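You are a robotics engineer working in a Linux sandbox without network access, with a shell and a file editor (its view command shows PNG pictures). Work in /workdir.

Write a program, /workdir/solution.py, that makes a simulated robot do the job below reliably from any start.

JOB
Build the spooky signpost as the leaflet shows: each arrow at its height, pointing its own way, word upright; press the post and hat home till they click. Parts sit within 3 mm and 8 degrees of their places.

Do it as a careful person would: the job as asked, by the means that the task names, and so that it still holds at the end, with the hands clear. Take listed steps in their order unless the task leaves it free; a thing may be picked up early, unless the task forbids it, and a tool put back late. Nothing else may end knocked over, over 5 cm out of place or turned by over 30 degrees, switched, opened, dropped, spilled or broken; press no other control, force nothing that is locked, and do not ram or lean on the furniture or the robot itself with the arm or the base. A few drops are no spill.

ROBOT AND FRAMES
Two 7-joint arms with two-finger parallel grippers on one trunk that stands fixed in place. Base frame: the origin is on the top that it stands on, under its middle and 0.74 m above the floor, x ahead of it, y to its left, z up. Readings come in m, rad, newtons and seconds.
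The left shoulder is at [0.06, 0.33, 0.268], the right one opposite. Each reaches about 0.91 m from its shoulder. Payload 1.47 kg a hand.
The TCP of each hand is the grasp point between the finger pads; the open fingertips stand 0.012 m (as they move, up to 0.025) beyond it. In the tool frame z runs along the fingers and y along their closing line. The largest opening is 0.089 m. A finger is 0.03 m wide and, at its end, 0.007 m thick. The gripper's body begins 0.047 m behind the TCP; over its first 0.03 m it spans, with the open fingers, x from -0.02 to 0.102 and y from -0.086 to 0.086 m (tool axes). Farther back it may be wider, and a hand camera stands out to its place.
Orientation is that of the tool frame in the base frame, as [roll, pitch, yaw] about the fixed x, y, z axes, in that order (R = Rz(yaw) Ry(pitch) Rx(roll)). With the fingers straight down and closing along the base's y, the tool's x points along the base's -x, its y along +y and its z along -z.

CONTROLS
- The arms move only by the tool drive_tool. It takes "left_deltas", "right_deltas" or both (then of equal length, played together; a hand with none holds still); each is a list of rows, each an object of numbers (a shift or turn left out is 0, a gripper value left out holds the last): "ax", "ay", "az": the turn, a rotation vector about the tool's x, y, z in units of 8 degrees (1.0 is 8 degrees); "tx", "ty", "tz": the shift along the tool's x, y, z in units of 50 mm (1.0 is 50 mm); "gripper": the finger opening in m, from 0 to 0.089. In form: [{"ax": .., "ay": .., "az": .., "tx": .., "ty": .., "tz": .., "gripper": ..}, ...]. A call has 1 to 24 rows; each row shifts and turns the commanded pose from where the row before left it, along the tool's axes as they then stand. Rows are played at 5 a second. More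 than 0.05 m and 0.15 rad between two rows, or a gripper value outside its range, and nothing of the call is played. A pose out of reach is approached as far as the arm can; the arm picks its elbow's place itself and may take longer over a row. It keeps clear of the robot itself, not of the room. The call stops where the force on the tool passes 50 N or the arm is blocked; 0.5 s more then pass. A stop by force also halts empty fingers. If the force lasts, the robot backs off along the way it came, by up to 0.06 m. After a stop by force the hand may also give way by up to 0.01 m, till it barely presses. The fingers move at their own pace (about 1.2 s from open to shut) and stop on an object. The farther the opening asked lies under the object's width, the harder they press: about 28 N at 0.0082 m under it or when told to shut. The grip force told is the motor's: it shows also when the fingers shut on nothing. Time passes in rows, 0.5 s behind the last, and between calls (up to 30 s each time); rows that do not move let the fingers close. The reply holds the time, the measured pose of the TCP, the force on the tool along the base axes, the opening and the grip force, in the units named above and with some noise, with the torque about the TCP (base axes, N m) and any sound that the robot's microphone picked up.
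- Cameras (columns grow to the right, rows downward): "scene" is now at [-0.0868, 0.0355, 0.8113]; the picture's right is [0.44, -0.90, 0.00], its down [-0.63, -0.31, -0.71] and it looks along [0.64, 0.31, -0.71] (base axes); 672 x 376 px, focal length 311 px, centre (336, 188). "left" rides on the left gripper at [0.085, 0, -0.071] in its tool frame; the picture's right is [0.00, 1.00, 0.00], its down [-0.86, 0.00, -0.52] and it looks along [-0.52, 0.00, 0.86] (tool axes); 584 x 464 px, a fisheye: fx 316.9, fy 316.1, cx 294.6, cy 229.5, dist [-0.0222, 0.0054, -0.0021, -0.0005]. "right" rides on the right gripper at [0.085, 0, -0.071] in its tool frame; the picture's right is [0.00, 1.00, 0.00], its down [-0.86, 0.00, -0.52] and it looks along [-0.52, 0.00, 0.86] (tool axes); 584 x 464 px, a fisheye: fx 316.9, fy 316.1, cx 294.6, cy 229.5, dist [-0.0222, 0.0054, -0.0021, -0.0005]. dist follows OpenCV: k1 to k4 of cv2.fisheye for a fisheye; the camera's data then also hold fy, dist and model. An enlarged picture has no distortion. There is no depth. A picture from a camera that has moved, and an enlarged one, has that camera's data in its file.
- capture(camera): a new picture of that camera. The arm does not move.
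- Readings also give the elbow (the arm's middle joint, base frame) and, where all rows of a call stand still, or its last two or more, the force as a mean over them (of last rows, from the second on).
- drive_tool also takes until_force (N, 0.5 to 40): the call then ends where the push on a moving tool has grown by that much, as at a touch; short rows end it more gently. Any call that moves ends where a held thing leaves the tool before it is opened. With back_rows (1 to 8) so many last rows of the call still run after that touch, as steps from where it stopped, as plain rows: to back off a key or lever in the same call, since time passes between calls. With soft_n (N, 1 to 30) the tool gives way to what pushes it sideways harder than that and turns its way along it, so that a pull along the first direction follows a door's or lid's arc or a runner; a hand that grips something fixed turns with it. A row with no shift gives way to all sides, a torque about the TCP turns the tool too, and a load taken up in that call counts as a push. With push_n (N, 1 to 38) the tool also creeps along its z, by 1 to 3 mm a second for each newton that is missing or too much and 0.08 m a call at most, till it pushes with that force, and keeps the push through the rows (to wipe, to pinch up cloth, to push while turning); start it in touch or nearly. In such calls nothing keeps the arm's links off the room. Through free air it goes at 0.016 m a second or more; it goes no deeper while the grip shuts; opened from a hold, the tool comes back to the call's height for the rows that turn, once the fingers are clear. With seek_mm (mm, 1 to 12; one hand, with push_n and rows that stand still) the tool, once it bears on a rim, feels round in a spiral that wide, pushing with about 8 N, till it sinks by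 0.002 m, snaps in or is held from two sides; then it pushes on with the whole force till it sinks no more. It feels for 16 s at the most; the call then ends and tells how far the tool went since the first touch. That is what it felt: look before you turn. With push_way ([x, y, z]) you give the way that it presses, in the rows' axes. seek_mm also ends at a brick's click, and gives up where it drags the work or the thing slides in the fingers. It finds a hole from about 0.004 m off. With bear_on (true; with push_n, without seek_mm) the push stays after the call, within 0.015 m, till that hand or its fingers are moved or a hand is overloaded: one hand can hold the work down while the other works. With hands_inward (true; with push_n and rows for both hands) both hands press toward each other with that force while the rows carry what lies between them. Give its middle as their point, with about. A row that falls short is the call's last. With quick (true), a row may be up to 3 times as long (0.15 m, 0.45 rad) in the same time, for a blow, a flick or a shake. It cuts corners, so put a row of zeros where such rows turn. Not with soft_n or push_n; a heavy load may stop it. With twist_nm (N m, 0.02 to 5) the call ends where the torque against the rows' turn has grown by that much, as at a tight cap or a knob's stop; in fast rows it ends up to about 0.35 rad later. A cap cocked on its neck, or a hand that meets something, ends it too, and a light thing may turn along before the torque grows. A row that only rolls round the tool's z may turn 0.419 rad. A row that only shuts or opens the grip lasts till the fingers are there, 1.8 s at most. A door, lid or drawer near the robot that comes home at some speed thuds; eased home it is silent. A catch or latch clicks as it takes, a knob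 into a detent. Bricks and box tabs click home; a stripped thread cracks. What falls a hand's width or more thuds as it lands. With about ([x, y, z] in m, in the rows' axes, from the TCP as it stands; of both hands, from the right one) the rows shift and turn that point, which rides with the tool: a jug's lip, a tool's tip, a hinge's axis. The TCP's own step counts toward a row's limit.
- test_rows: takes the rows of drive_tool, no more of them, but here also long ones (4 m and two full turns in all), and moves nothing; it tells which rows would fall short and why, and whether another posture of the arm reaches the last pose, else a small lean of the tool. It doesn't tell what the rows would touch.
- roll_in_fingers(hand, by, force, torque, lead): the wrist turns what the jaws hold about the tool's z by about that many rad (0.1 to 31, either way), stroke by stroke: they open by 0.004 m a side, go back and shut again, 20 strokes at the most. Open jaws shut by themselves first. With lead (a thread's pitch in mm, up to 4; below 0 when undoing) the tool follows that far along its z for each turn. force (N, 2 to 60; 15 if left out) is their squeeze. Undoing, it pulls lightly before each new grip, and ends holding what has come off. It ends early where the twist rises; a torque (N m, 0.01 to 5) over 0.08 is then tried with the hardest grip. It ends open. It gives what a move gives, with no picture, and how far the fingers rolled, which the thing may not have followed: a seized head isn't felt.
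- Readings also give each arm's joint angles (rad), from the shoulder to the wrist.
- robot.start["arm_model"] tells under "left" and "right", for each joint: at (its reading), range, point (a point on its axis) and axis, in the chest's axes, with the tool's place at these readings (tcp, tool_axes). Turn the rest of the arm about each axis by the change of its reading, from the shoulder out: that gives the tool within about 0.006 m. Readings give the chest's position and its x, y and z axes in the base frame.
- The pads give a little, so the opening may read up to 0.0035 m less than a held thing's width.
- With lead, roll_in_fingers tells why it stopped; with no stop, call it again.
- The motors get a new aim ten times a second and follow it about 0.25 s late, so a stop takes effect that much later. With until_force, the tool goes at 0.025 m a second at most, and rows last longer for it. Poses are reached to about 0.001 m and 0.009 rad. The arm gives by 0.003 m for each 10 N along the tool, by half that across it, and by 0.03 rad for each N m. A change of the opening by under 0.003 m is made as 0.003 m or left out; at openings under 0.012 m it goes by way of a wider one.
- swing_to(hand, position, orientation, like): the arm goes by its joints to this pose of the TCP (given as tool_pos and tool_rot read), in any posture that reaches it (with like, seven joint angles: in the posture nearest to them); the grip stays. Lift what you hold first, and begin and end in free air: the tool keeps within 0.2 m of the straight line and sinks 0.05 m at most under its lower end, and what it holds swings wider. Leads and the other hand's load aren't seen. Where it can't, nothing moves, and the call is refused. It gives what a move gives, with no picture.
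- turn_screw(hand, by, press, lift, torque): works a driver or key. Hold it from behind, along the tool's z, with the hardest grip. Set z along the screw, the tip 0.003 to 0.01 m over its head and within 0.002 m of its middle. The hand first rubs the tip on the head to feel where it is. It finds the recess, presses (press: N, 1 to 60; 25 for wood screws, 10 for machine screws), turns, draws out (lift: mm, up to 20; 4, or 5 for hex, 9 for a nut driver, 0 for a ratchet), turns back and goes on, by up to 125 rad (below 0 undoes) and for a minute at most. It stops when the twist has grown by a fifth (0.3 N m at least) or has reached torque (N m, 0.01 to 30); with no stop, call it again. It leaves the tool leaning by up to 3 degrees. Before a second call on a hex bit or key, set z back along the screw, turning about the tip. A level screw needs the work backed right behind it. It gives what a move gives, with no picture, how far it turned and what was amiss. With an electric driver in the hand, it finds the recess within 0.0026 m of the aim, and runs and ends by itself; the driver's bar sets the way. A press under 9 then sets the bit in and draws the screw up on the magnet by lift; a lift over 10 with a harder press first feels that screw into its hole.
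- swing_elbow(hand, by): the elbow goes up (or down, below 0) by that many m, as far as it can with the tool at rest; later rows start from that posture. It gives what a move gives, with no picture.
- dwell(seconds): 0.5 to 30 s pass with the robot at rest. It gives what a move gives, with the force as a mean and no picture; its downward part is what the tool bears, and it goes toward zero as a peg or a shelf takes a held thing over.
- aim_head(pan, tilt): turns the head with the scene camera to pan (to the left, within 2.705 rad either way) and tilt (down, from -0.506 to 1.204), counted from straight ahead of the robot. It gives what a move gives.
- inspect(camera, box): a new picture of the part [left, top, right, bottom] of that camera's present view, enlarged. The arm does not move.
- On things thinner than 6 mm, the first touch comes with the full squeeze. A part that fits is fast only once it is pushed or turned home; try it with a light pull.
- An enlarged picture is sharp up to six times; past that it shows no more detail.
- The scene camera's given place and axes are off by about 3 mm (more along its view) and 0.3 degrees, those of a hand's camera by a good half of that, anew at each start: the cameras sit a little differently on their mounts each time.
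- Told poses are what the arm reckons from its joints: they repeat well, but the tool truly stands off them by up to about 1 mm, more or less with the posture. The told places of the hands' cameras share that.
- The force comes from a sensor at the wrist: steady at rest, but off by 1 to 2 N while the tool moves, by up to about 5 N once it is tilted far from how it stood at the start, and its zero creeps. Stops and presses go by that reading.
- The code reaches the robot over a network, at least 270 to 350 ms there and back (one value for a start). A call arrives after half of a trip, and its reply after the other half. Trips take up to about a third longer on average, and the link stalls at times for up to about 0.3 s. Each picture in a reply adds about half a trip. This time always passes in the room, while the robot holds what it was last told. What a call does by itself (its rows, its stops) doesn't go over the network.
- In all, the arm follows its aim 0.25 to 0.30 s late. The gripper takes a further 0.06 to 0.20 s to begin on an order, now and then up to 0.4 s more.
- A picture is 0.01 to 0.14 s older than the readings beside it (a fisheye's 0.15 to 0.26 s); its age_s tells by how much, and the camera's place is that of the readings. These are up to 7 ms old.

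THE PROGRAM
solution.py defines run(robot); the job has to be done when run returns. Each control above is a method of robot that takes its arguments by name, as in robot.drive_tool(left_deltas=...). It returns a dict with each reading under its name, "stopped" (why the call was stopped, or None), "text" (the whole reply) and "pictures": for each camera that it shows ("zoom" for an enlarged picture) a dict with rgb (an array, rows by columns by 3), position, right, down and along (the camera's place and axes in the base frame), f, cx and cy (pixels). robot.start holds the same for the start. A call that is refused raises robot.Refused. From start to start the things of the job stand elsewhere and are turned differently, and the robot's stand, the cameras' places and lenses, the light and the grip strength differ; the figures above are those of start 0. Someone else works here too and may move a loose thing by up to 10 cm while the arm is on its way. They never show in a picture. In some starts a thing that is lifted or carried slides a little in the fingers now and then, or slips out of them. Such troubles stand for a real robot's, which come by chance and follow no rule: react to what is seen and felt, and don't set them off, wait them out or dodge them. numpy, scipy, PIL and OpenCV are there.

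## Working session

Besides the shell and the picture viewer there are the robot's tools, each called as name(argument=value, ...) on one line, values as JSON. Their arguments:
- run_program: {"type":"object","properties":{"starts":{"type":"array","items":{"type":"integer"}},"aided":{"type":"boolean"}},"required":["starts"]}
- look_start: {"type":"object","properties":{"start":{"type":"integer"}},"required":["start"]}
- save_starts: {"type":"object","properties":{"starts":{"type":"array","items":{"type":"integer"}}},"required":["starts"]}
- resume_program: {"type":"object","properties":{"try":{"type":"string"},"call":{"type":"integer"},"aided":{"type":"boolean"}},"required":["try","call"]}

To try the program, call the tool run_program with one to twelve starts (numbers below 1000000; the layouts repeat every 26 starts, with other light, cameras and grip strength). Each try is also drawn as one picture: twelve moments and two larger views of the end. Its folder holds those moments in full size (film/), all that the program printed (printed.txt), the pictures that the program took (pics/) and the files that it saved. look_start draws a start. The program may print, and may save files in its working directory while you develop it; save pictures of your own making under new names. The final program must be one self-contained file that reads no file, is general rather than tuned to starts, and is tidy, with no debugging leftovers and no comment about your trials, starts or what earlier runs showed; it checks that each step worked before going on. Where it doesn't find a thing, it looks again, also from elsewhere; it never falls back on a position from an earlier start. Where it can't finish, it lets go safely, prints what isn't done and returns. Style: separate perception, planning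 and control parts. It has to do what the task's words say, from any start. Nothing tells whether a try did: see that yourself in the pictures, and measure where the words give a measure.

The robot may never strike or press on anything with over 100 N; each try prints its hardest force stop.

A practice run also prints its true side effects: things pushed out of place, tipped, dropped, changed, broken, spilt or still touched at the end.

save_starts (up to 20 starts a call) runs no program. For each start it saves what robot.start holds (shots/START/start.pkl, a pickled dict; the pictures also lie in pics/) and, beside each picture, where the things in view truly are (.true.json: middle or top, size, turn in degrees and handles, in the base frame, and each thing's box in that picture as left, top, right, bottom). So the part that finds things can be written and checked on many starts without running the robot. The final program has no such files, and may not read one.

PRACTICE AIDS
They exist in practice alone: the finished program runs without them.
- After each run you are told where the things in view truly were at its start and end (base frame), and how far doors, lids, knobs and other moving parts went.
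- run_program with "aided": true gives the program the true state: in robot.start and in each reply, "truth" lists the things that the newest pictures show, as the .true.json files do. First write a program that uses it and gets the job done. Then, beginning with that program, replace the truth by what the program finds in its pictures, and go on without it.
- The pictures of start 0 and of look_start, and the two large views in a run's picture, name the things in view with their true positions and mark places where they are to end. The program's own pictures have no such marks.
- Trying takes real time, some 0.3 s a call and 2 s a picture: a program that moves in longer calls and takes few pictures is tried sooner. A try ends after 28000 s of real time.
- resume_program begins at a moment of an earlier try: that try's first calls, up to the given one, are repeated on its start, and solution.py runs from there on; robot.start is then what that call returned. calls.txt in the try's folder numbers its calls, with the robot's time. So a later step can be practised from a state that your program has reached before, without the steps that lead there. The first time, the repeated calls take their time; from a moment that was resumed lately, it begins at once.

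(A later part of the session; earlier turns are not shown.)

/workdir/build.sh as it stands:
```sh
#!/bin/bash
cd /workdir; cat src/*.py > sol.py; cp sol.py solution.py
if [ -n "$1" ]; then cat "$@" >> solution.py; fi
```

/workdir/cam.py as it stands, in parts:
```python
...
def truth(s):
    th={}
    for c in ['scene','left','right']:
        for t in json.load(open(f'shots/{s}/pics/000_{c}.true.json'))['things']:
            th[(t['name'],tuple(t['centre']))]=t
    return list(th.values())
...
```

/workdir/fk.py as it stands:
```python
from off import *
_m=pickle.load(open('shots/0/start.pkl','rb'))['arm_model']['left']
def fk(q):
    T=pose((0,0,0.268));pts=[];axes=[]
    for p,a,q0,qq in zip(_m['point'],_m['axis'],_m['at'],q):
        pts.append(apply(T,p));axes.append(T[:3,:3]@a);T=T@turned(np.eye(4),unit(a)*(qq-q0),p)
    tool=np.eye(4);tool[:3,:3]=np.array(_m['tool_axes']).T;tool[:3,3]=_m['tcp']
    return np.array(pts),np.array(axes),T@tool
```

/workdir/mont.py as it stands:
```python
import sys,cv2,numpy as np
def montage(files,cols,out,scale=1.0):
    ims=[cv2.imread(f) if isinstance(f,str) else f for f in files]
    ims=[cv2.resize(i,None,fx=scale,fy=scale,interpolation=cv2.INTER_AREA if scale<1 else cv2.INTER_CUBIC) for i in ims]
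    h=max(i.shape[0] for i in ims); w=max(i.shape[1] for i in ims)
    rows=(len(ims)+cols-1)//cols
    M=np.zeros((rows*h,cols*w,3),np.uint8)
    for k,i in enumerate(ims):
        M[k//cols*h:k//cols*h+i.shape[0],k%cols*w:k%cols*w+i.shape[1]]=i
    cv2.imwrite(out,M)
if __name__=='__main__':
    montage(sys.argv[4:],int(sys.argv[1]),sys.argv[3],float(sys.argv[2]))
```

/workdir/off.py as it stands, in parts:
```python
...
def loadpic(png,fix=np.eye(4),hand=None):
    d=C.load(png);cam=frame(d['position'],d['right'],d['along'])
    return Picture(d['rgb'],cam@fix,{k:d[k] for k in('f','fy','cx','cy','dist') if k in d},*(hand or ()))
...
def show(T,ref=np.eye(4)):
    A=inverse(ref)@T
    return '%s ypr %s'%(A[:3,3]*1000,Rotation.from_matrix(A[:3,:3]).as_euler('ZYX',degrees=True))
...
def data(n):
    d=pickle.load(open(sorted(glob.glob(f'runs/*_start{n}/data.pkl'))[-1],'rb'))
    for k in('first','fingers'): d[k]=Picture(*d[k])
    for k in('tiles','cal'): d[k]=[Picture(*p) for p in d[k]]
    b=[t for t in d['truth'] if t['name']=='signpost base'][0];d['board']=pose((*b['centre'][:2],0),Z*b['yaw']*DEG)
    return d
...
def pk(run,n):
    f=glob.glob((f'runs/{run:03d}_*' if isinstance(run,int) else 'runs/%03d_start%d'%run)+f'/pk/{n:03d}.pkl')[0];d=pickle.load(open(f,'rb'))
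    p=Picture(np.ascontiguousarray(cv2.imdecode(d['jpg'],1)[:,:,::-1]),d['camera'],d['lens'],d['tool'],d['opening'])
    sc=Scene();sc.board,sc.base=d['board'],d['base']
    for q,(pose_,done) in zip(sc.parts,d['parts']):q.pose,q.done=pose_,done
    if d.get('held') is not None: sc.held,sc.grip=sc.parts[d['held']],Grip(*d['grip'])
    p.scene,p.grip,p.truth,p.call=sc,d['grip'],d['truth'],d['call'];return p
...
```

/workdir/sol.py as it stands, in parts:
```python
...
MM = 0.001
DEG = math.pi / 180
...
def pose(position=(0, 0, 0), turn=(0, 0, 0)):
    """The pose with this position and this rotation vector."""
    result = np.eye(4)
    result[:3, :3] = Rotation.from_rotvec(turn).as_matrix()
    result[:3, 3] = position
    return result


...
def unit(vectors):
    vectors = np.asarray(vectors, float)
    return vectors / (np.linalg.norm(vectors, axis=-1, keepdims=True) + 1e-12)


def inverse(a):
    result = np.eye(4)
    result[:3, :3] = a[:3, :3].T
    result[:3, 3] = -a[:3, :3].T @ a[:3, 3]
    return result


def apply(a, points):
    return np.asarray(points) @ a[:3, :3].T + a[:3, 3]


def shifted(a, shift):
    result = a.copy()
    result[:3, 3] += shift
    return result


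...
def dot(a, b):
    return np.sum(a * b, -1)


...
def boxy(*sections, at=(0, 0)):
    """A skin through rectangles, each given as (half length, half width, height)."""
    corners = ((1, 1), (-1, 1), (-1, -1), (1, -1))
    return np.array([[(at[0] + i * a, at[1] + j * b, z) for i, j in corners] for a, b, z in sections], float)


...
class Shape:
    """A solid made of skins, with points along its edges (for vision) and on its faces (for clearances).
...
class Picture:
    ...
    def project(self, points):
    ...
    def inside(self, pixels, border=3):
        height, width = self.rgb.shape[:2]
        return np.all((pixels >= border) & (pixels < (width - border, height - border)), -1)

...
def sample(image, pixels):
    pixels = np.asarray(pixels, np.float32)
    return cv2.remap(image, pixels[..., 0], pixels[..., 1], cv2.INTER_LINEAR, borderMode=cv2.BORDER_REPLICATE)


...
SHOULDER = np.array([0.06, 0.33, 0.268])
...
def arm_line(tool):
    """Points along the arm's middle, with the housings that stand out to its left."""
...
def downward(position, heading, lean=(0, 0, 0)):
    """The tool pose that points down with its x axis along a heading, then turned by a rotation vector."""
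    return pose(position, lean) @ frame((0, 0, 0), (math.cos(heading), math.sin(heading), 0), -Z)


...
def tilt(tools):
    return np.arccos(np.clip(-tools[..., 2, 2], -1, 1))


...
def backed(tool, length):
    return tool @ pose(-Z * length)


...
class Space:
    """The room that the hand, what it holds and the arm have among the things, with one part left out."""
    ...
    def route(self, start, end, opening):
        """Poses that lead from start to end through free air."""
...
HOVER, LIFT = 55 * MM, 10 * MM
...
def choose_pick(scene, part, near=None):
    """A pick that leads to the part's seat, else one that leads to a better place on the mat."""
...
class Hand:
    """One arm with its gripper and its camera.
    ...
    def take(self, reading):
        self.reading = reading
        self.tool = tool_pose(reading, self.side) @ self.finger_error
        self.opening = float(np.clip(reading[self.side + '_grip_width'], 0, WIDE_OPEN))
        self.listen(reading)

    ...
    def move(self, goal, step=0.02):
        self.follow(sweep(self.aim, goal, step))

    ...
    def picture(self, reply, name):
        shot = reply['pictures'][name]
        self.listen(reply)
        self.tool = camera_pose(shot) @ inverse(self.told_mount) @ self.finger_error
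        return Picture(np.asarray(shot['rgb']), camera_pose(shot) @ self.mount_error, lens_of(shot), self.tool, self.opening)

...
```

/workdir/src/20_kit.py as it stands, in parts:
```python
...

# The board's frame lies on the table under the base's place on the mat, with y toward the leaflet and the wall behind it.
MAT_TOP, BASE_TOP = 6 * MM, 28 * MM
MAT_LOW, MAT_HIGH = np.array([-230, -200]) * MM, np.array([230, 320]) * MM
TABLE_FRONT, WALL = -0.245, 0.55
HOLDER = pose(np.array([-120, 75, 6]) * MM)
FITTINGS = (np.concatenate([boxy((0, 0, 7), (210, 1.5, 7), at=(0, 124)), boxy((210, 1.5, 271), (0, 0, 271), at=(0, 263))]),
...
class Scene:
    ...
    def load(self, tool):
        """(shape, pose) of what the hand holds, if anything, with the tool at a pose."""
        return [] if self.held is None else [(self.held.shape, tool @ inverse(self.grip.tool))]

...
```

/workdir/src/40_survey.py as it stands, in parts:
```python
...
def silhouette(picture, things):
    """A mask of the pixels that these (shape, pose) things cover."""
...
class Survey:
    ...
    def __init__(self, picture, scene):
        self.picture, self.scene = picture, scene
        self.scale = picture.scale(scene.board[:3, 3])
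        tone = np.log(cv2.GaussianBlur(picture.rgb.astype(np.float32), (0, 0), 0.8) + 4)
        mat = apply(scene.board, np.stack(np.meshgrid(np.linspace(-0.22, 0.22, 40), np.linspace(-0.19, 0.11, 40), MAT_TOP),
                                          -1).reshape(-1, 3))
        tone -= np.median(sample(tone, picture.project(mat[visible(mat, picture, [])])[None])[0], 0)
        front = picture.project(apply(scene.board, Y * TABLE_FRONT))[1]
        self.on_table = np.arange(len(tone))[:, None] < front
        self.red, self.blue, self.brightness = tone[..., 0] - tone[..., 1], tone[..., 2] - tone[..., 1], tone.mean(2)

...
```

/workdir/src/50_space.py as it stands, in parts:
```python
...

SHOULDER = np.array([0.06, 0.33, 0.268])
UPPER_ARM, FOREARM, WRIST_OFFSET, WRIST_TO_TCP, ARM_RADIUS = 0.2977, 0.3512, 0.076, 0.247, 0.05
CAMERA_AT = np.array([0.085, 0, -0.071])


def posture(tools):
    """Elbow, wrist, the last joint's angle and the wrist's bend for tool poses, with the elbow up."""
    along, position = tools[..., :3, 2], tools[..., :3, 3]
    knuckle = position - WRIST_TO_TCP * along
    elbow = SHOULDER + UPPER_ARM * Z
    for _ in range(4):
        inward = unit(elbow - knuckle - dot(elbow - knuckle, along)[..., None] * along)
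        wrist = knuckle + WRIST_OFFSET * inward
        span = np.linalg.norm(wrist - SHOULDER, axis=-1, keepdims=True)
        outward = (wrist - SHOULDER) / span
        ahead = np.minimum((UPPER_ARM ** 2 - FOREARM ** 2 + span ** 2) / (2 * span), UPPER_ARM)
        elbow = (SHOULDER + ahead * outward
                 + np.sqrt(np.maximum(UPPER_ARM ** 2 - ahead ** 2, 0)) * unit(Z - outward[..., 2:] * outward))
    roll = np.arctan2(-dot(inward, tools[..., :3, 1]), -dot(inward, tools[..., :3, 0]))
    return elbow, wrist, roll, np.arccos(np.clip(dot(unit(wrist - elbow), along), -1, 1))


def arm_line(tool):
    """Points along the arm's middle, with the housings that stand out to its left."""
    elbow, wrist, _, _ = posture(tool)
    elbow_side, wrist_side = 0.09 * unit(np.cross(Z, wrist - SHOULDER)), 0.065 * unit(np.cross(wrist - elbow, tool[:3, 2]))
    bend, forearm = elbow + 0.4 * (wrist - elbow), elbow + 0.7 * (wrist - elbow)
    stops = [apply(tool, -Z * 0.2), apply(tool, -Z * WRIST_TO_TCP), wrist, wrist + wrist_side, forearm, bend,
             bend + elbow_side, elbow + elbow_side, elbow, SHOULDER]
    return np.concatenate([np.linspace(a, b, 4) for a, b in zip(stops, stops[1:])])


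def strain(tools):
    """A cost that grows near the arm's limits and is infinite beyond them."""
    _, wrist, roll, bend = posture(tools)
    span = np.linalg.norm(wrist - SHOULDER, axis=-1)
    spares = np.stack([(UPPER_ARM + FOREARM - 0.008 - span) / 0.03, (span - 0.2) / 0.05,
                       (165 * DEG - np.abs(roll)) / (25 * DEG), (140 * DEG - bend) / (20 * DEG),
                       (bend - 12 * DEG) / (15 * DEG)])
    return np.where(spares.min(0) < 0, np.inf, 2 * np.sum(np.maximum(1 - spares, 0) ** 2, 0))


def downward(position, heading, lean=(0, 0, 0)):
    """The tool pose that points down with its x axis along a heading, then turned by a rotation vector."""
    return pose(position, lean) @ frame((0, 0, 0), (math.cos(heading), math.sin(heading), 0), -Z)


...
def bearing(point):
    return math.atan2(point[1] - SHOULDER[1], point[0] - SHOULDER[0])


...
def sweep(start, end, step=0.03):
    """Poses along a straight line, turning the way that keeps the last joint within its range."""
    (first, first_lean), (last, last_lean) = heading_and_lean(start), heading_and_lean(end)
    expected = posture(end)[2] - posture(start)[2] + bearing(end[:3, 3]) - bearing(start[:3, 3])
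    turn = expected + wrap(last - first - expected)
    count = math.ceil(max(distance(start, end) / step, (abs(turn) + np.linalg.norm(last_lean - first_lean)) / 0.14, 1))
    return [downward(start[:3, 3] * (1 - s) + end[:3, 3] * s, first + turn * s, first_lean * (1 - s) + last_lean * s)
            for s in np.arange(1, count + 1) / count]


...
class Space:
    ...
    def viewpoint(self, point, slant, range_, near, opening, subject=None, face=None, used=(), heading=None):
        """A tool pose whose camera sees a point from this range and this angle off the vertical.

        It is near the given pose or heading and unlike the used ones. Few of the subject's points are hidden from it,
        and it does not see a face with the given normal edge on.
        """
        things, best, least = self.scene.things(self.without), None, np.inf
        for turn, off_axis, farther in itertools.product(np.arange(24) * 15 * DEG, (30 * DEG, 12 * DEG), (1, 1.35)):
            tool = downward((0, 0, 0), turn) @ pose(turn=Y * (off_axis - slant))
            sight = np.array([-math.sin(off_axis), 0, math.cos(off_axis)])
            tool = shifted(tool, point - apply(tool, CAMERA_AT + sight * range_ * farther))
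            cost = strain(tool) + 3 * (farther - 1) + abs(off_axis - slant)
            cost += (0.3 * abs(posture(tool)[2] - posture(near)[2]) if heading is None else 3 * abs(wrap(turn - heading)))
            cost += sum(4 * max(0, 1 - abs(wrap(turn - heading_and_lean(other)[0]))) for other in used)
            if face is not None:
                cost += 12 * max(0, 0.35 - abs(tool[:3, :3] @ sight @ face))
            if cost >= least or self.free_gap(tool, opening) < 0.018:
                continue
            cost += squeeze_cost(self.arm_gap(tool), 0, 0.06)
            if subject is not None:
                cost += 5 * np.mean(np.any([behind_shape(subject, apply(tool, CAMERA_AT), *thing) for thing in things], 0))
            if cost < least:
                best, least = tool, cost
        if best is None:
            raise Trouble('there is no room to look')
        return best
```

View /workdir/v/a.png

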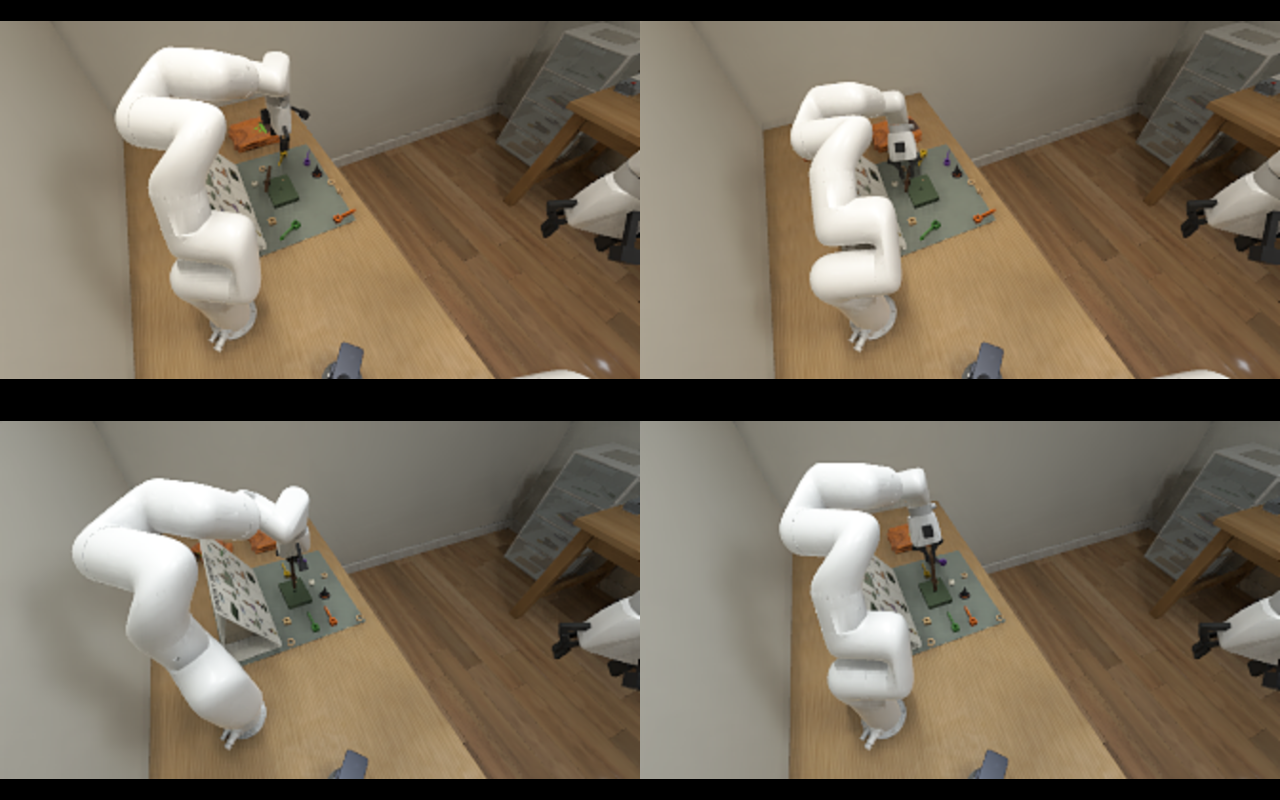

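```bash
cd /workdir && cat > t_wall.py <<'E'
from off import *
ims=[]
for s in range(26):
    p=loadpic(f'shots/{s}/pics/000_scene.png');T=C.truth(s)
    b=[t for t in T if t['name']=='signpost base'][0];board=pose((*b['centre'][:2],0),Z*b['yaw']*DEG)
    us,vs=np.meshgrid(np.arange(-0.6,0.4,0.004),np.arange(0.7,-0.4,-0.004))
    im=sample(p.rgb,p.project(apply(board,np.stack([us,vs,0*us],-1))))[:,:,::-1].copy()
    for v in(0.55,0.5,-0.245): cv2.line(im,(0,int((0.7-v)/.004)),(40,int((0.7-v)/.004)),(0,0,255),1)
    sh=apply(inverse(board),SHOULDER)
    cv2.putText(im,'%d %.0f,%.0f'%(s,sh[0]*1000,sh[1]*1000),(60,15),0,.45,(0,0,255),1);ims.append(im)
montage(ims,7,'v/a.png',0.85)
E
python t_wall.py
```

```text
(no output)
```

View /workdir/v/a.png

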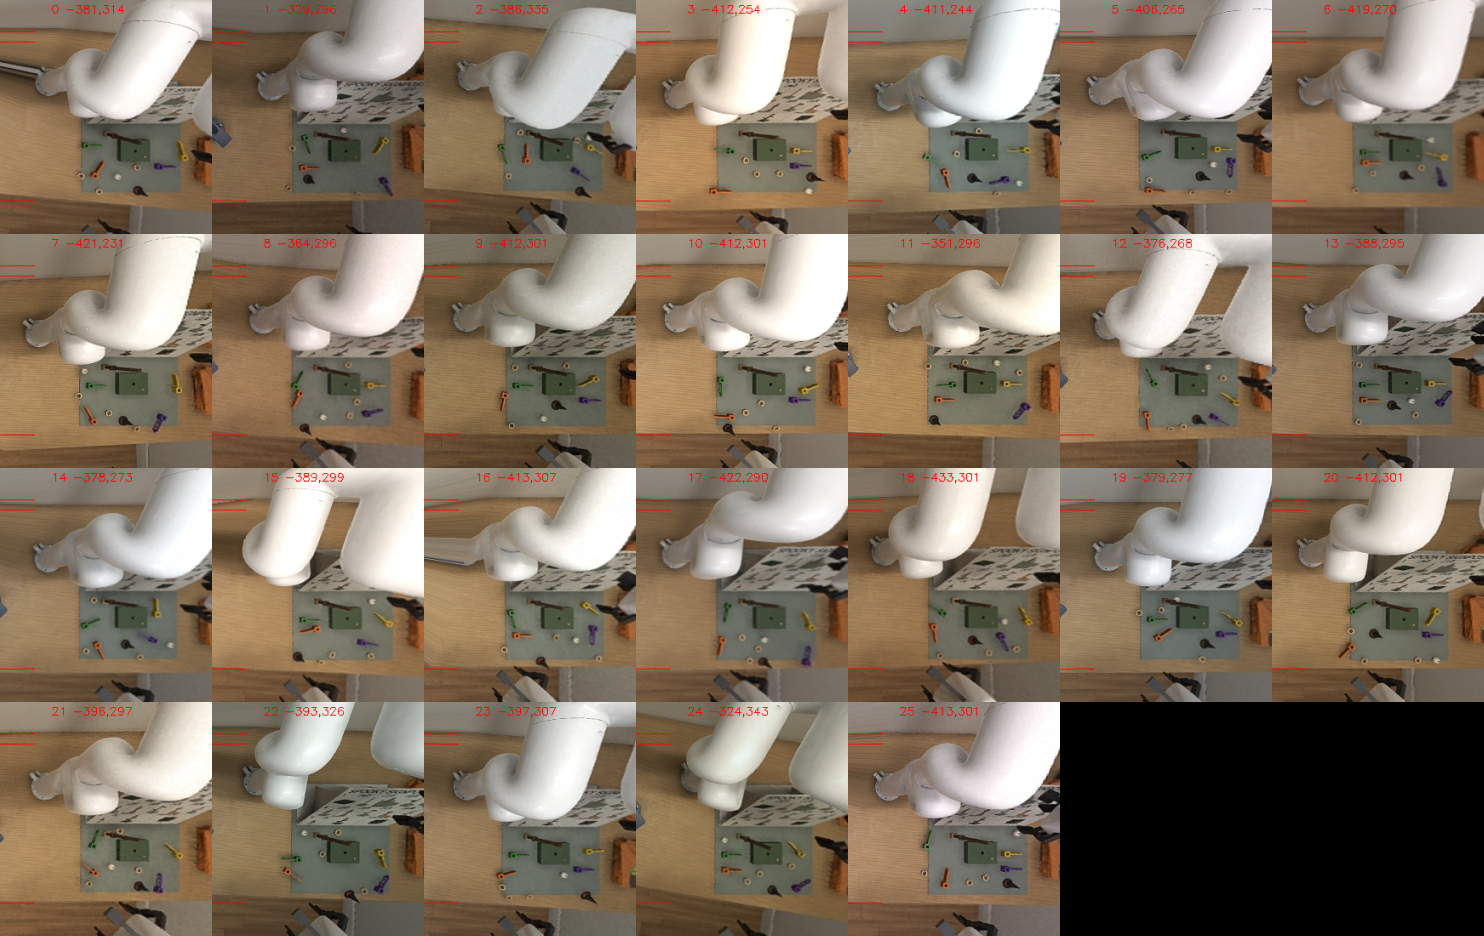

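```bash
cd /workdir && cat > t_wall2.py <<'E'
from off import *
for s in range(26):
    p=loadpic(f'shots/{s}/pics/000_scene.png');T=C.truth(s)
    b=[t for t in T if t['name']=='signpost base'][0]
    tone=np.log(p.rgb.astype(np.float32)+5);warm=cv2.GaussianBlur(tone[...,0]-tone[...,2],(0,0),.7)
    out=[]
    for lo,hi,u0,u1,sg in((0.15,0.4,-0.25,0.0,1),(-0.65,-0.45,-0.1,0.4,-1)):
        best=(-9,)
        for yaw in np.arange(35,60,.5):
            F=pose((*SHOULDER[:2],0),Z*yaw*DEG);vs=np.arange(lo,hi,.002);us,V=np.meshgrid(np.arange(u0,u1,.004),vs)
            px=p.project(apply(F,np.stack([us,V,0*us],-1)));ins=p.inside(px)
            w=sample(warm if sg>0 else tone.mean(2),px);d=sg*(w[:-6]-w[6:]).clip(-.3,.3)*(ins[:-6]&ins[6:]);d=d.mean(1);k=np.argmax(d)
            if d[k]>best[0]:best=(d[k],yaw,vs[k+3])
        out+=best
    sh=apply(inverse(pose((*b['centre'][:2],0),Z*b['yaw']*DEG)),SHOULDER)
    print(s,'kit yaw',b['yaw'],'back %.2f yaw %.1f d %.3f  front %.2f yaw %.1f d %.3f'%tuple(out),'shoulder v %.3f'%sh[1])
E
python t_wall2.py
```

```text
0 kit yaw 50.0 back 0.01 yaw 35.0 d 0.258  front 0.29 yaw 44.5 d -0.544 shoulder v 0.314
1 kit yaw 44.0 back 0.10 yaw 38.0 d 0.248  front 0.30 yaw 44.5 d -0.542 shoulder v 0.296
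2 kit yaw 50.0 back 0.30 yaw 44.5 d 0.260  front 0.29 yaw 44.5 d -0.532 shoulder v 0.335
3 kit yaw 44.0 back 0.13 yaw 40.0 d 0.254  front 0.29 yaw 45.0 d -0.544 shoulder v 0.254
4 kit yaw 43.0 back 0.22 yaw 44.5 d 0.256  front 0.28 yaw 45.0 d -0.542 shoulder v 0.244
5 kit yaw 44.0 back 0.06 yaw 35.5 d 0.264  front 0.23 yaw 46.0 d -0.532 shoulder v 0.265
6 kit yaw 45.0 back 0.14 yaw 41.0 d 0.252  front 0.29 yaw 45.0 d -0.544 shoulder v 0.270
7 kit yaw 42.0 back 0.21 yaw 42.5 d 0.256  front 0.30 yaw 45.0 d -0.536 shoulder v 0.231
8 kit yaw 49.0 back 0.16 yaw 41.0 d 0.254  front 0.22 yaw 46.5 d -0.546 shoulder v 0.296
9 kit yaw 45.0 back 0.10 yaw 38.0 d 0.258  front 0.29 yaw 44.5 d -0.540 shoulder v 0.301
10 kit yaw 45.0 back 0.16 yaw 41.0 d 0.256  front 0.27 yaw 43.5 d -0.534 shoulder v 0.301
11 kit yaw 47.0 back 0.14 yaw 41.5 d 0.264  front 0.30 yaw 45.0 d -0.532 shoulder v 0.296
12 kit yaw 43.0 back 0.30 yaw 45.5 d 0.258  front 0.30 yaw 44.0 d -0.542 shoulder v 0.268
13 kit yaw 46.0 back 0.10 yaw 37.5 d 0.260  front 0.26 yaw 46.0 d -0.538 shoulder v 0.295
14 kit yaw 45.0 back 0.08 yaw 35.5 d 0.252  front 0.24 yaw 45.5 d -0.542 shoulder v 0.273
15 kit yaw 48.0 back 0.07 yaw 35.5 d 0.256  front 0.29 yaw 45.0 d -0.546 shoulder v 0.299
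16 kit yaw 45.0 back 0.00 yaw 35.0 d 0.156  front 0.18 yaw 43.5 d -0.536 shoulder v 0.307
17 kit yaw 44.0 back 0.11 yaw 38.0 d 0.258  front 0.21 yaw 45.0 d -0.540 shoulder v 0.290
18 kit yaw 43.0 back 0.09 yaw 37.0 d 0.260  front 0.21 yaw 46.5 d -0.544 shoulder v 0.301
19 kit yaw 45.0 back 0.14 yaw 40.5 d 0.258  front 0.29 yaw 45.0 d -0.538 shoulder v 0.277
20 kit yaw 45.0 back 0.21 yaw 42.0 d 0.252  front 0.29 yaw 45.0 d -0.538 shoulder v 0.301
21 kit yaw 45.0 back 0.19 yaw 42.5 d 0.260  front 0.27 yaw 45.0 d -0.536 shoulder v 0.297
22 kit yaw 47.0 back 0.07 yaw 35.5 d 0.256  front 0.28 yaw 45.0 d -0.542 shoulder v 0.326
23 kit yaw 49.0 back 0.08 yaw 36.0 d 0.248  front 0.29 yaw 45.0 d -0.548 shoulder v 0.307
24 kit yaw 55.0 back 0.16 yaw 41.5 d 0.248  front 0.26 yaw 45.0 d -0.548 shoulder v 0.343
25 kit yaw 46.0 back 0.07 yaw 35.5 d 0.256  front 0.29 yaw 45.0 d -0.548 shoulder v 0.301
```

```bash
cd /workdir
for s in 53 54 56 57 58 59; do grep -E "=====|route.*load 1" runs/020_start$s/log.txt | awk '/=====/{printf " %s:", substr($4,1,3); next}{printf "%s/%s ", $9,$12}'; echo; done
python - <<'E'
from fk import *
n=[k for k in range(40,120) if pk((21,65),k).call<=282][-1];p=pk((21,65),n);sc=p.scene
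sc.pumpkin.pose=pose((.5724,.142,.0153),Rotation.from_euler('ZYX',(-153.4,36.9,59.2),degrees=True).as_rotvec())
pick=choose_pick(sc,sc.pumpkin);sp=Space(sc);path=sp.route(p.tool,backed(pick.tool,HOVER),.089);B=inverse(sc.board)
print(len(path))
for t in path[8:]:
    L=arm_line(t);d=sp.tree.query(L)[0];k=d.argmin();print(show(t),'tilt %.0f'%(tilt(t)/DEG),k,apply(B,L[k])*1000,'%.0f'%(d[k]*1000),'low %.0f'%(L[:,2].min()*1000))
E
```

```text
 pos:240/-1  pum:345/168  gre:243/60  fir:237/60  pur:244/110  sec:240/160  ora:241/135  thi:240/85  yel:241/160  hat:241/110  pum:
 pos:240/-1  pum:225/140  gre:246/85  fir:241/103  pur:241/85  sec:241/135  ora:270/152  thi:240/85  yel:241/142  hat:242/110  pum:
 pos:241/-1 216/-1  pum:186/144  gre:240/85 241/-1  fir:270/77  pur:242/60 243/-1  sec:267/123  ora:241/135 242/-1  thi:240/135  yel:241/160  hat:268/166  pum:
 pos:241/-1  pum:305/88 331/183 304/195 425/191 264/-1  gre:239/85  fir:241/85  pur:239/85  sec:240/110  ora:240/135  thi:243/106  yel:268/137 242/-1  hat:241/143  pum:
 pos:241/-1  pum:345/108  gre:240/84  fir:240/95  pur:240/60  sec:241/85  ora:240/135  thi:240/110  yel:241/135  hat:389/123  pum:
 pos:241/-1 222/-1  pum:346/283  gre:239/85  fir:240/135  pur:244/60  sec:239/135  ora:241/160  thi:239/110  yel:241/160  hat:241/135  pum:
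12
[537.42 185.09  70.51] ypr [ -50.69  -40.59 -175.37] tilt 41 0 [-161.42  -19.05  221.88] 161 low 222
[533.64 186.2   70.32] ypr [ -46.99  -45.78 -177.83] tilt 46 0 [-162.26   -2.82  209.7 ] 160 low 210
[529.85 187.31  70.13] ypr [-42.54 -50.82 178.66] tilt 51 0 [-163.14   12.31  196.44] 159 low 196
[526.07 188.42  69.95] ypr [-36.99 -55.62 173.78] tilt 56 3 [-163.37   65.15  208.59] 145 low 182
```

```bash
cd /workdir && cat > exp.py <<'E'

def run(robot):
    np.set_printoptions(precision=2, suppress=True, linewidth=200)
    h = Hand(robot, 'left')
    def say(what):
        r = h.reading; print(what, 't %.1f' % r['time'], 'q', np.array(r['left_joint angles']), 'e', np.array(r['left_elbow']), 'p', np.round(h.tool[:3, 3] * 1000, 1), 'rpy', np.array(r['left_tool_rot']), r['stopped'] or '')
    say('start')
    h.move(shifted(h.tool, Z * 0.05)); say('up')
    h.take(robot.swing_elbow(hand='left', by=0.3)); say('swing')
    h.move(downward((0.5, 0.25, 0.3), 0)); say('mid')
    for a in (-60, -120, -60, 0, 60, 120):
        h.move(downward((0.5, 0.25, 0.3), a * DEG)); say('spin %d' % a)
        if abs(a) == 120:
            h.take(robot.swing_elbow(hand='left', by=0.3)); say('swing')
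            h.take(robot.swing_elbow(hand='left', by=0.3)); say('swing')
E
./build.sh exp.py
```

```text
(no output)
```

resume_program(try="021_start65", call=283, aided=true)

```text
start 65: the program crashed; ended at 545 s after 0 calls; force stops 0; side effects: sign kit pumpkin on the floor; picture: runs/022_start65/film.png
truly, at the start (base frame, m): signpost base middle [0.542, 0.404, 0.021], turned 46.0 degrees; ghost pumpkin middle [0.623, 0.368, 0.019], turned 22.0 degrees; arrow sign middle [0.441, 0.284, 0.016], turned 46.0 degrees; spacer ring middle [0.685, 0.337, 0.011], turned -100.0 degrees; arrow sign middle [0.722, 0.489, 0.016], turned 94.0 degrees; spacer ring middle [0.341, 0.311, 0.011], turned 145.0 degrees; arrow sign middle [0.492, 0.236, 0.016], turned 46.0 degrees; spacer ring middle [0.526, 0.128, 0.011], turned 162.0 degrees; arrow sign middle [0.648, 0.508, 0.016], turned 46.0 degrees; square post middle [0.404, 0.369, 0.095], turned 46.0 degrees; witch hat middle [0.585, 0.293, 0.032], turned -105.0 degrees; spooky signpost leaflet middle [0.384, 0.555, 0.139], turned 46.0 degrees; spooky signpost kit board middle [0.498, 0.446, 0.011], turned 46.0 degrees
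truly, at the end (base frame, m): signpost base middle [0.541, 0.405, 0.021], turned 46.0 degrees; ghost pumpkin middle [0.74, 0.58, -0.728], turned -10.0 degrees; arrow sign middle [0.44, 0.285, 0.016], turned 46.0 degrees; spacer ring middle [0.684, 0.337, 0.011], turned -100.0 degrees; arrow sign middle [0.721, 0.489, 0.016], turned 94.0 degrees; spacer ring middle [0.33, 0.317, 0.011], turned 115.0 degrees; arrow sign middle [0.49, 0.237, 0.016], turned 46.0 degrees; spacer ring middle [0.525, 0.128, 0.011], turned 162.0 degrees; arrow sign middle [0.647, 0.509, 0.016], turned 46.0 degrees; square post middle [0.541, 0.405, 0.103], turned -134.0 degrees; witch hat middle [0.584, 0.294, 0.032], turned -105.0 degrees; spooky signpost kit board middle [0.497, 0.446, 0.011], turned 46.0 degrees; spooky signpost leaflet middle [0.383, 0.556, 0.139], turned 46.0 degrees
Traceback (most recent call last):
  File "solution.py", line 1973, in run
    h = Hand(robot, 'left')
  File "solution.py", line 1462, in __init__
    shot = robot.start['pictures'][side]
           ~~~~~~~~~~~~~~~~~~~~~~~^^^^^^
KeyError: 'left'
```

```bash
cd /workdir && sed -i "s/^    h = Hand(robot, 'left')/    robot.start['pictures'] = robot.capture(camera='left')['pictures']\n    h = Hand(robot, 'left')/" exp.py && ./build.sh exp.py
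```

```text
(no output)
```

resume_program(try="021_start65", call=283)

```text
start 65: the program ran to its end; ended at 570 s after 14 calls; force stops 0; side effects: sign kit pumpkin on the floor; picture: runs/023_start65/film.png
truly, at the start (base frame, m): signpost base middle [0.542, 0.404, 0.021], turned 46.0 degrees; ghost pumpkin middle [0.623, 0.368, 0.019], turned 22.0 degrees; arrow sign middle [0.441, 0.284, 0.016], turned 46.0 degrees; spacer ring middle [0.685, 0.337, 0.011], turned -100.0 degrees; arrow sign middle [0.722, 0.489, 0.016], turned 94.0 degrees; spacer ring middle [0.341, 0.311, 0.011], turned 145.0 degrees; arrow sign middle [0.492, 0.236, 0.016], turned 46.0 degrees; spacer ring middle [0.526, 0.128, 0.011], turned 162.0 degrees; arrow sign middle [0.648, 0.508, 0.016], turned 46.0 degrees; square post middle [0.404, 0.369, 0.095], turned 46.0 degrees; witch hat middle [0.585, 0.293, 0.032], turned -105.0 degrees; spooky signpost leaflet middle [0.384, 0.555, 0.139], turned 46.0 degrees; spooky signpost kit board middle [0.498, 0.446, 0.011], turned 46.0 degrees
truly, at the end (base frame, m): signpost base middle [0.541, 0.405, 0.021], turned 46.0 degrees; arrow sign middle [0.44, 0.285, 0.016], turned 46.0 degrees; spacer ring middle [0.684, 0.337, 0.011], turned -100.0 degrees; arrow sign middle [0.721, 0.489, 0.016], turned 94.0 degrees; spacer ring middle [0.33, 0.317, 0.011], turned 115.0 degrees; arrow sign middle [0.49, 0.237, 0.016], turned 46.0 degrees; spacer ring middle [0.525, 0.128, 0.011], turned 162.0 degrees; arrow sign middle [0.647, 0.509, 0.016], turned 46.0 degrees; square post middle [0.541, 0.405, 0.103], turned -134.0 degrees; witch hat middle [0.584, 0.294, 0.032], turned -105.0 degrees; spooky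 signpost kit board middle [0.497, 0.446, 0.011], turned 46.0 degrees; spooky signpost leaflet middle [0.383, 0.556, 0.139], turned 46.0 degrees
start t 544.7 q [-1.14  0.93  1.23  2.68  0.03 -0.52 -1.13] e [0.21 0.53 0.43] p [533.8 185.3  92.3] rpy [ 3.09 -0.97 -0.7 ] stopped in row 13 (left hand): the arm was blocked (forearm on something outside); the commanded pose is now the measured one
up t 546.8 q [-1.29  0.8   1.42  2.71  0.06 -0.4  -1.02] e [0.17 0.52 0.47] p [532.9 185.8 141.8] rpy [ 3.09 -0.97 -0.7 ] 
swing t 549.0 q [-0.78  0.4   0.68  2.57 -1.   -0.63  0.13] e [0.19 0.41 0.52] p [534.1 185.2 142.9] rpy [ 3.09 -0.97 -0.7 ] 
mid t 552.7 q [ 0.62  0.53 -0.75  1.25 -2.79 -1.49  3.06] e [0.23 0.25 0.5 ] p [500.2 249.3 299.9] rpy [3.14 0.   0.  ] 
spin -60 t 555.3 q [ 0.59  0.52 -0.68  1.25 -2.82 -1.49  2.04] e [0.23 0.26 0.5 ] p [500.7 249.8 299.8] rpy [-3.14  0.   -1.05] 
spin -120 t 557.9 q [ 0.47  0.48 -0.48  1.24 -2.92 -1.47  1.06] e [0.23 0.27 0.51] p [500.3 250.2 300.3] rpy [ 3.14 -0.   -2.09] 
swing t 559.1 q [ 0.47  0.48 -0.48  1.24 -2.92 -1.47  1.06] e [0.23 0.27 0.51] p [500.3 250.1 300.3] rpy [ 3.14 -0.   -2.09] 
swing t 560.2 q [ 0.47  0.48 -0.48  1.24 -2.92 -1.47  1.06] e [0.23 0.27 0.51] p [500.3 250.1 300.3] rpy [ 3.14 -0.   -2.09] 
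spin -60 t 562.8 q [ 0.58  0.51 -0.68  1.25 -2.83 -1.48  2.04] e [0.23 0.26 0.5 ] p [500.3 249.9 300.3] rpy [ 3.14 -0.   -1.05] 
spin 0 t 565.5 q [ 0.76  0.61 -1.04  1.27 -2.62 -1.53  2.93] e [0.23 0.23 0.49] p [500.4 249.7 300. ] rpy [-3.14 -0.    0.  ] 
spin 60 t 566.9 q [ 0.88  0.82 -1.45  1.32 -2.33 -1.66  3.06] e [0.24 0.19 0.46] p [500.1 250.2 299.4] rpy [-3.14 -0.    0.34] 
spin 120 t 568.0 q [ 0.9   0.81 -1.46  1.33 -2.33 -1.65  3.07] e [0.24 0.19 0.47] p [499.3 251.  299.3] rpy [-3.14 -0.01  0.36] 
swing t 569.1 q [ 0.9   0.81 -1.46  1.33 -2.33 -1.65  3.07] e [0.24 0.19 0.46] p [499.3 250.9 299. ] rpy [-3.14 -0.01  0.36] 
swing t 570.2 q [ 0.9   0.81 -1.46  1.33 -2.33 -1.65  3.07] e [0.24 0.19 0.46] p [499.3 250.9 299. ] rpy [-3.14 -0.01  0.36]
```

```bash
cd /workdir
cat > ed.py <<'E'
def sub(f,a,b):
    f='src/'+f if f[0].isdigit() else f
    s=open(f).read(); assert s.count(a)==1,(f,a[:60],s.count(a)); open(f,'w').write(s.replace(a,b))
def between(f,a,b,new):
    """replace from the start of a up to (not including) b"""
    f='src/'+f if f[0].isdigit() else f
    s=open(f).read(); assert s.count(a)==1,(f,a[:60],s.count(a)); i=s.index(a); j=s.index(b,i+1) if b else len(s)
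    open(f,'w').write(s[:i]+new+s[j:])
E
python - <<'E'
from ed import *
between('50_space.py','SHOULDER = np.array','def downward','''UPPER_ARM, FOREARM, WRIST_OFFSET, WRIST_TO_TCP, ARM_RADIUS = 0.2977, 0.3512, 0.076, 0.247, 0.05
FOREARM_CRANK, ELBOW_HOUSING, WRIST_HOUSING = 12.75 * DEG, 0.09, 0.065
CAMERA_AT = np.array([0.085, 0, -0.071])


class Posture:
    """The arm for tool poses, with the elbow up: where elbow and wrist are and the wrist's three angles."""

    def __init__(self, tools):
        along = tools[..., :3, 2]
        self.tools, self.knuckle = tools, tools[..., :3, 3] - WRIST_TO_TCP * along
        forearm = self.knuckle - SHOULDER - UPPER_ARM * Z
        for _ in range(5):
            inward = unit(dot(forearm, along)[..., None] * along - forearm)
            self.wrist = self.knuckle + WRIST_OFFSET * inward
            span = np.linalg.norm(self.wrist - SHOULDER, axis=-1, keepdims=True)
            outward, self.left = (self.wrist - SHOULDER) / span, unit(np.cross(Z, self.wrist - SHOULDER))
            ahead = np.minimum((UPPER_ARM ** 2 - FOREARM ** 2 + span ** 2) / (2 * span), UPPER_ARM)
            self.elbow = (SHOULDER + ahead * outward
                          + np.sqrt(np.maximum(UPPER_ARM ** 2 - ahead ** 2, 0)) * np.cross(outward, self.left))
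            line = unit(self.wrist - self.elbow)
            forearm = math.cos(FOREARM_CRANK) * line + math.sin(FOREARM_CRANK) * np.cross(self.left, line)
        self.span, self.hinge = span[..., 0], unit(np.cross(forearm, along))
        self.twist = np.arctan2(-dot(along, self.left), dot(along, np.cross(self.left, forearm)))
        self.bend = np.arccos(np.clip(dot(forearm, along), -1, 1))
        self.roll = np.arctan2(-dot(inward, tools[..., :3, 1]), -dot(inward, tools[..., :3, 0]))

    def points(self):
        """Points along the arm's middle, with the housings that stand out to its left."""
        crank, forearm = (self.elbow + share * (self.wrist - self.elbow) for share in (0.4, 0.7))
        housing = ELBOW_HOUSING * self.left
        stops = [self.knuckle + 0.047 * self.tools[..., :3, 2], self.knuckle, self.wrist, self.wrist + WRIST_HOUSING * self.hinge,
                 forearm, crank, crank + housing, self.elbow + housing, self.elbow]
        return np.concatenate([np.linspace(a, b, 3, endpoint=False, axis=-2) for a, b in zip(stops, stops[1:])], -2)

    def spares(self):
        """How far the arm is from each of its limits; 1 is ample. A wrist that is nearly straight is a limit too."""
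        return np.stack([(UPPER_ARM + FOREARM - 0.008 - self.span) / 0.03, (self.span - 0.2) / 0.05,
                         (165 * DEG - np.abs(self.roll)) / (25 * DEG), (100 * DEG - np.abs(self.twist)) / (25 * DEG),
                         (130 * DEG - self.bend) / (20 * DEG), (self.bend - 22 * DEG) / (18 * DEG),
                         (wall_gap(self.elbow, self.left) - 0.025) / 0.04])


def wall_gap(elbow, left):
    """How far the elbow's housing is from the wall."""
    return WALL - apply(inverse(ROOM), elbow + ELBOW_HOUSING * left)[..., 1] - ARM_RADIUS


def strain(tools):
    """A cost that grows near the arm's limits and is infinite beyond them."""
    spares = Posture(tools).spares()
    return np.where(spares.min(0) < 0, np.inf, 2 * np.sum(np.maximum(1 - spares, 0) ** 2, 0))


''')
sub('20_kit.py','''# The board's frame lies on the table under the base's place on the mat, with y toward the leaflet and the wall behind it.
''','''# The room's frame lies on the table under the left shoulder, with x along the table and y toward the wall.
SHOULDER = np.array([0.06, 0.33, 0.268])
ROOM, TABLE_FRONT, WALL = pose(SHOULDER * (1, 1, 0), Z * 45 * DEG), -0.54, 0.255
TABLE = Shape(boxy(*[(size, size * (WALL - TABLE_FRONT) / 2, 0) for size in (1000, 0)], at=(0, (WALL + TABLE_FRONT) / 2 / MM)),
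              edge_step=1000, face_step=1000)

# The board's frame lies on the table under the base's place on the mat, with y toward the leaflet.
''')
sub('20_kit.py','TABLE_FRONT, WALL = -0.245, 0.55\n','')
sub('40_survey.py','''        front = picture.project(apply(scene.board, Y * TABLE_FRONT))[1]
        self.on_table = np.arange(len(tone))[:, None] < front
''','''        self.on_table = silhouette(picture, [(TABLE, ROOM)])
''')
s=open('src/50_space.py').read().replace('posture(end)[2]','Posture(end).roll').replace('posture(start)[2]','Posture(start).roll').replace('posture(tool)[2] - posture(near)[2]','Posture(tool).roll - Posture(near).roll')
open('src/50_space.py','w').write(s)
E
./build.sh; python - <<'E'
from fk import *
rng=np.random.default_rng(0)
for k in range(6):
    q=np.array([rng.uniform(-.5,.5),rng.uniform(-.7,.6),0,rng.uniform(1,2.4),rng.uniform(-1.4,1.4),rng.uniform(.4,2),rng.uniform(-2.5,2.5)])
    pts,ax,tool=fk(q);P=Posture(tool)
    print(q,'| model q1 %.2f'%-bearing(P.wrist),np.array([P.twist,P.bend,P.roll]),'elbow err',(P.elbow-pts[3])*1000,'hinge.ax6 %.2f'%(P.hinge@ax[5]))
Q=np.array([pickle.load(open(f'shots/{s}/start.pkl','rb'))['left_joint angles'] for s in range(26)]);print(Q.min(0),Q.max(0))
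print([round(float(Posture(fk(q)[2]).spares().min()),2) for q in Q])
E
```

```text
Traceback (most recent call last):
  File "<stdin>", line 1, in <module>
  File "/workdir/fk.py", line 1, in <module>
    from off import *
  File "/workdir/off.py", line 1, in <module>
    from sol import *
  File "/workdir/sol.py", line 207, in <module>
    TABLE = Shape(boxy(*[(size, size * (WALL - TABLE_FRONT) / 2, 0) for size in (1000, 0)], at=(0, (WALL + TABLE_FRONT) / 2 / MM)),
  File "/workdir/sol.py", line 157, in __init__
    self.edge_points, self.edge_ways, self.left_normals, self.right_normals = np.array(rows).transpose(1, 0, 2)
                                                                              ~~~~~~~~~~~~~~~~~~~~~~~~^^^^^^^^^
ValueError: axes don't match array
```

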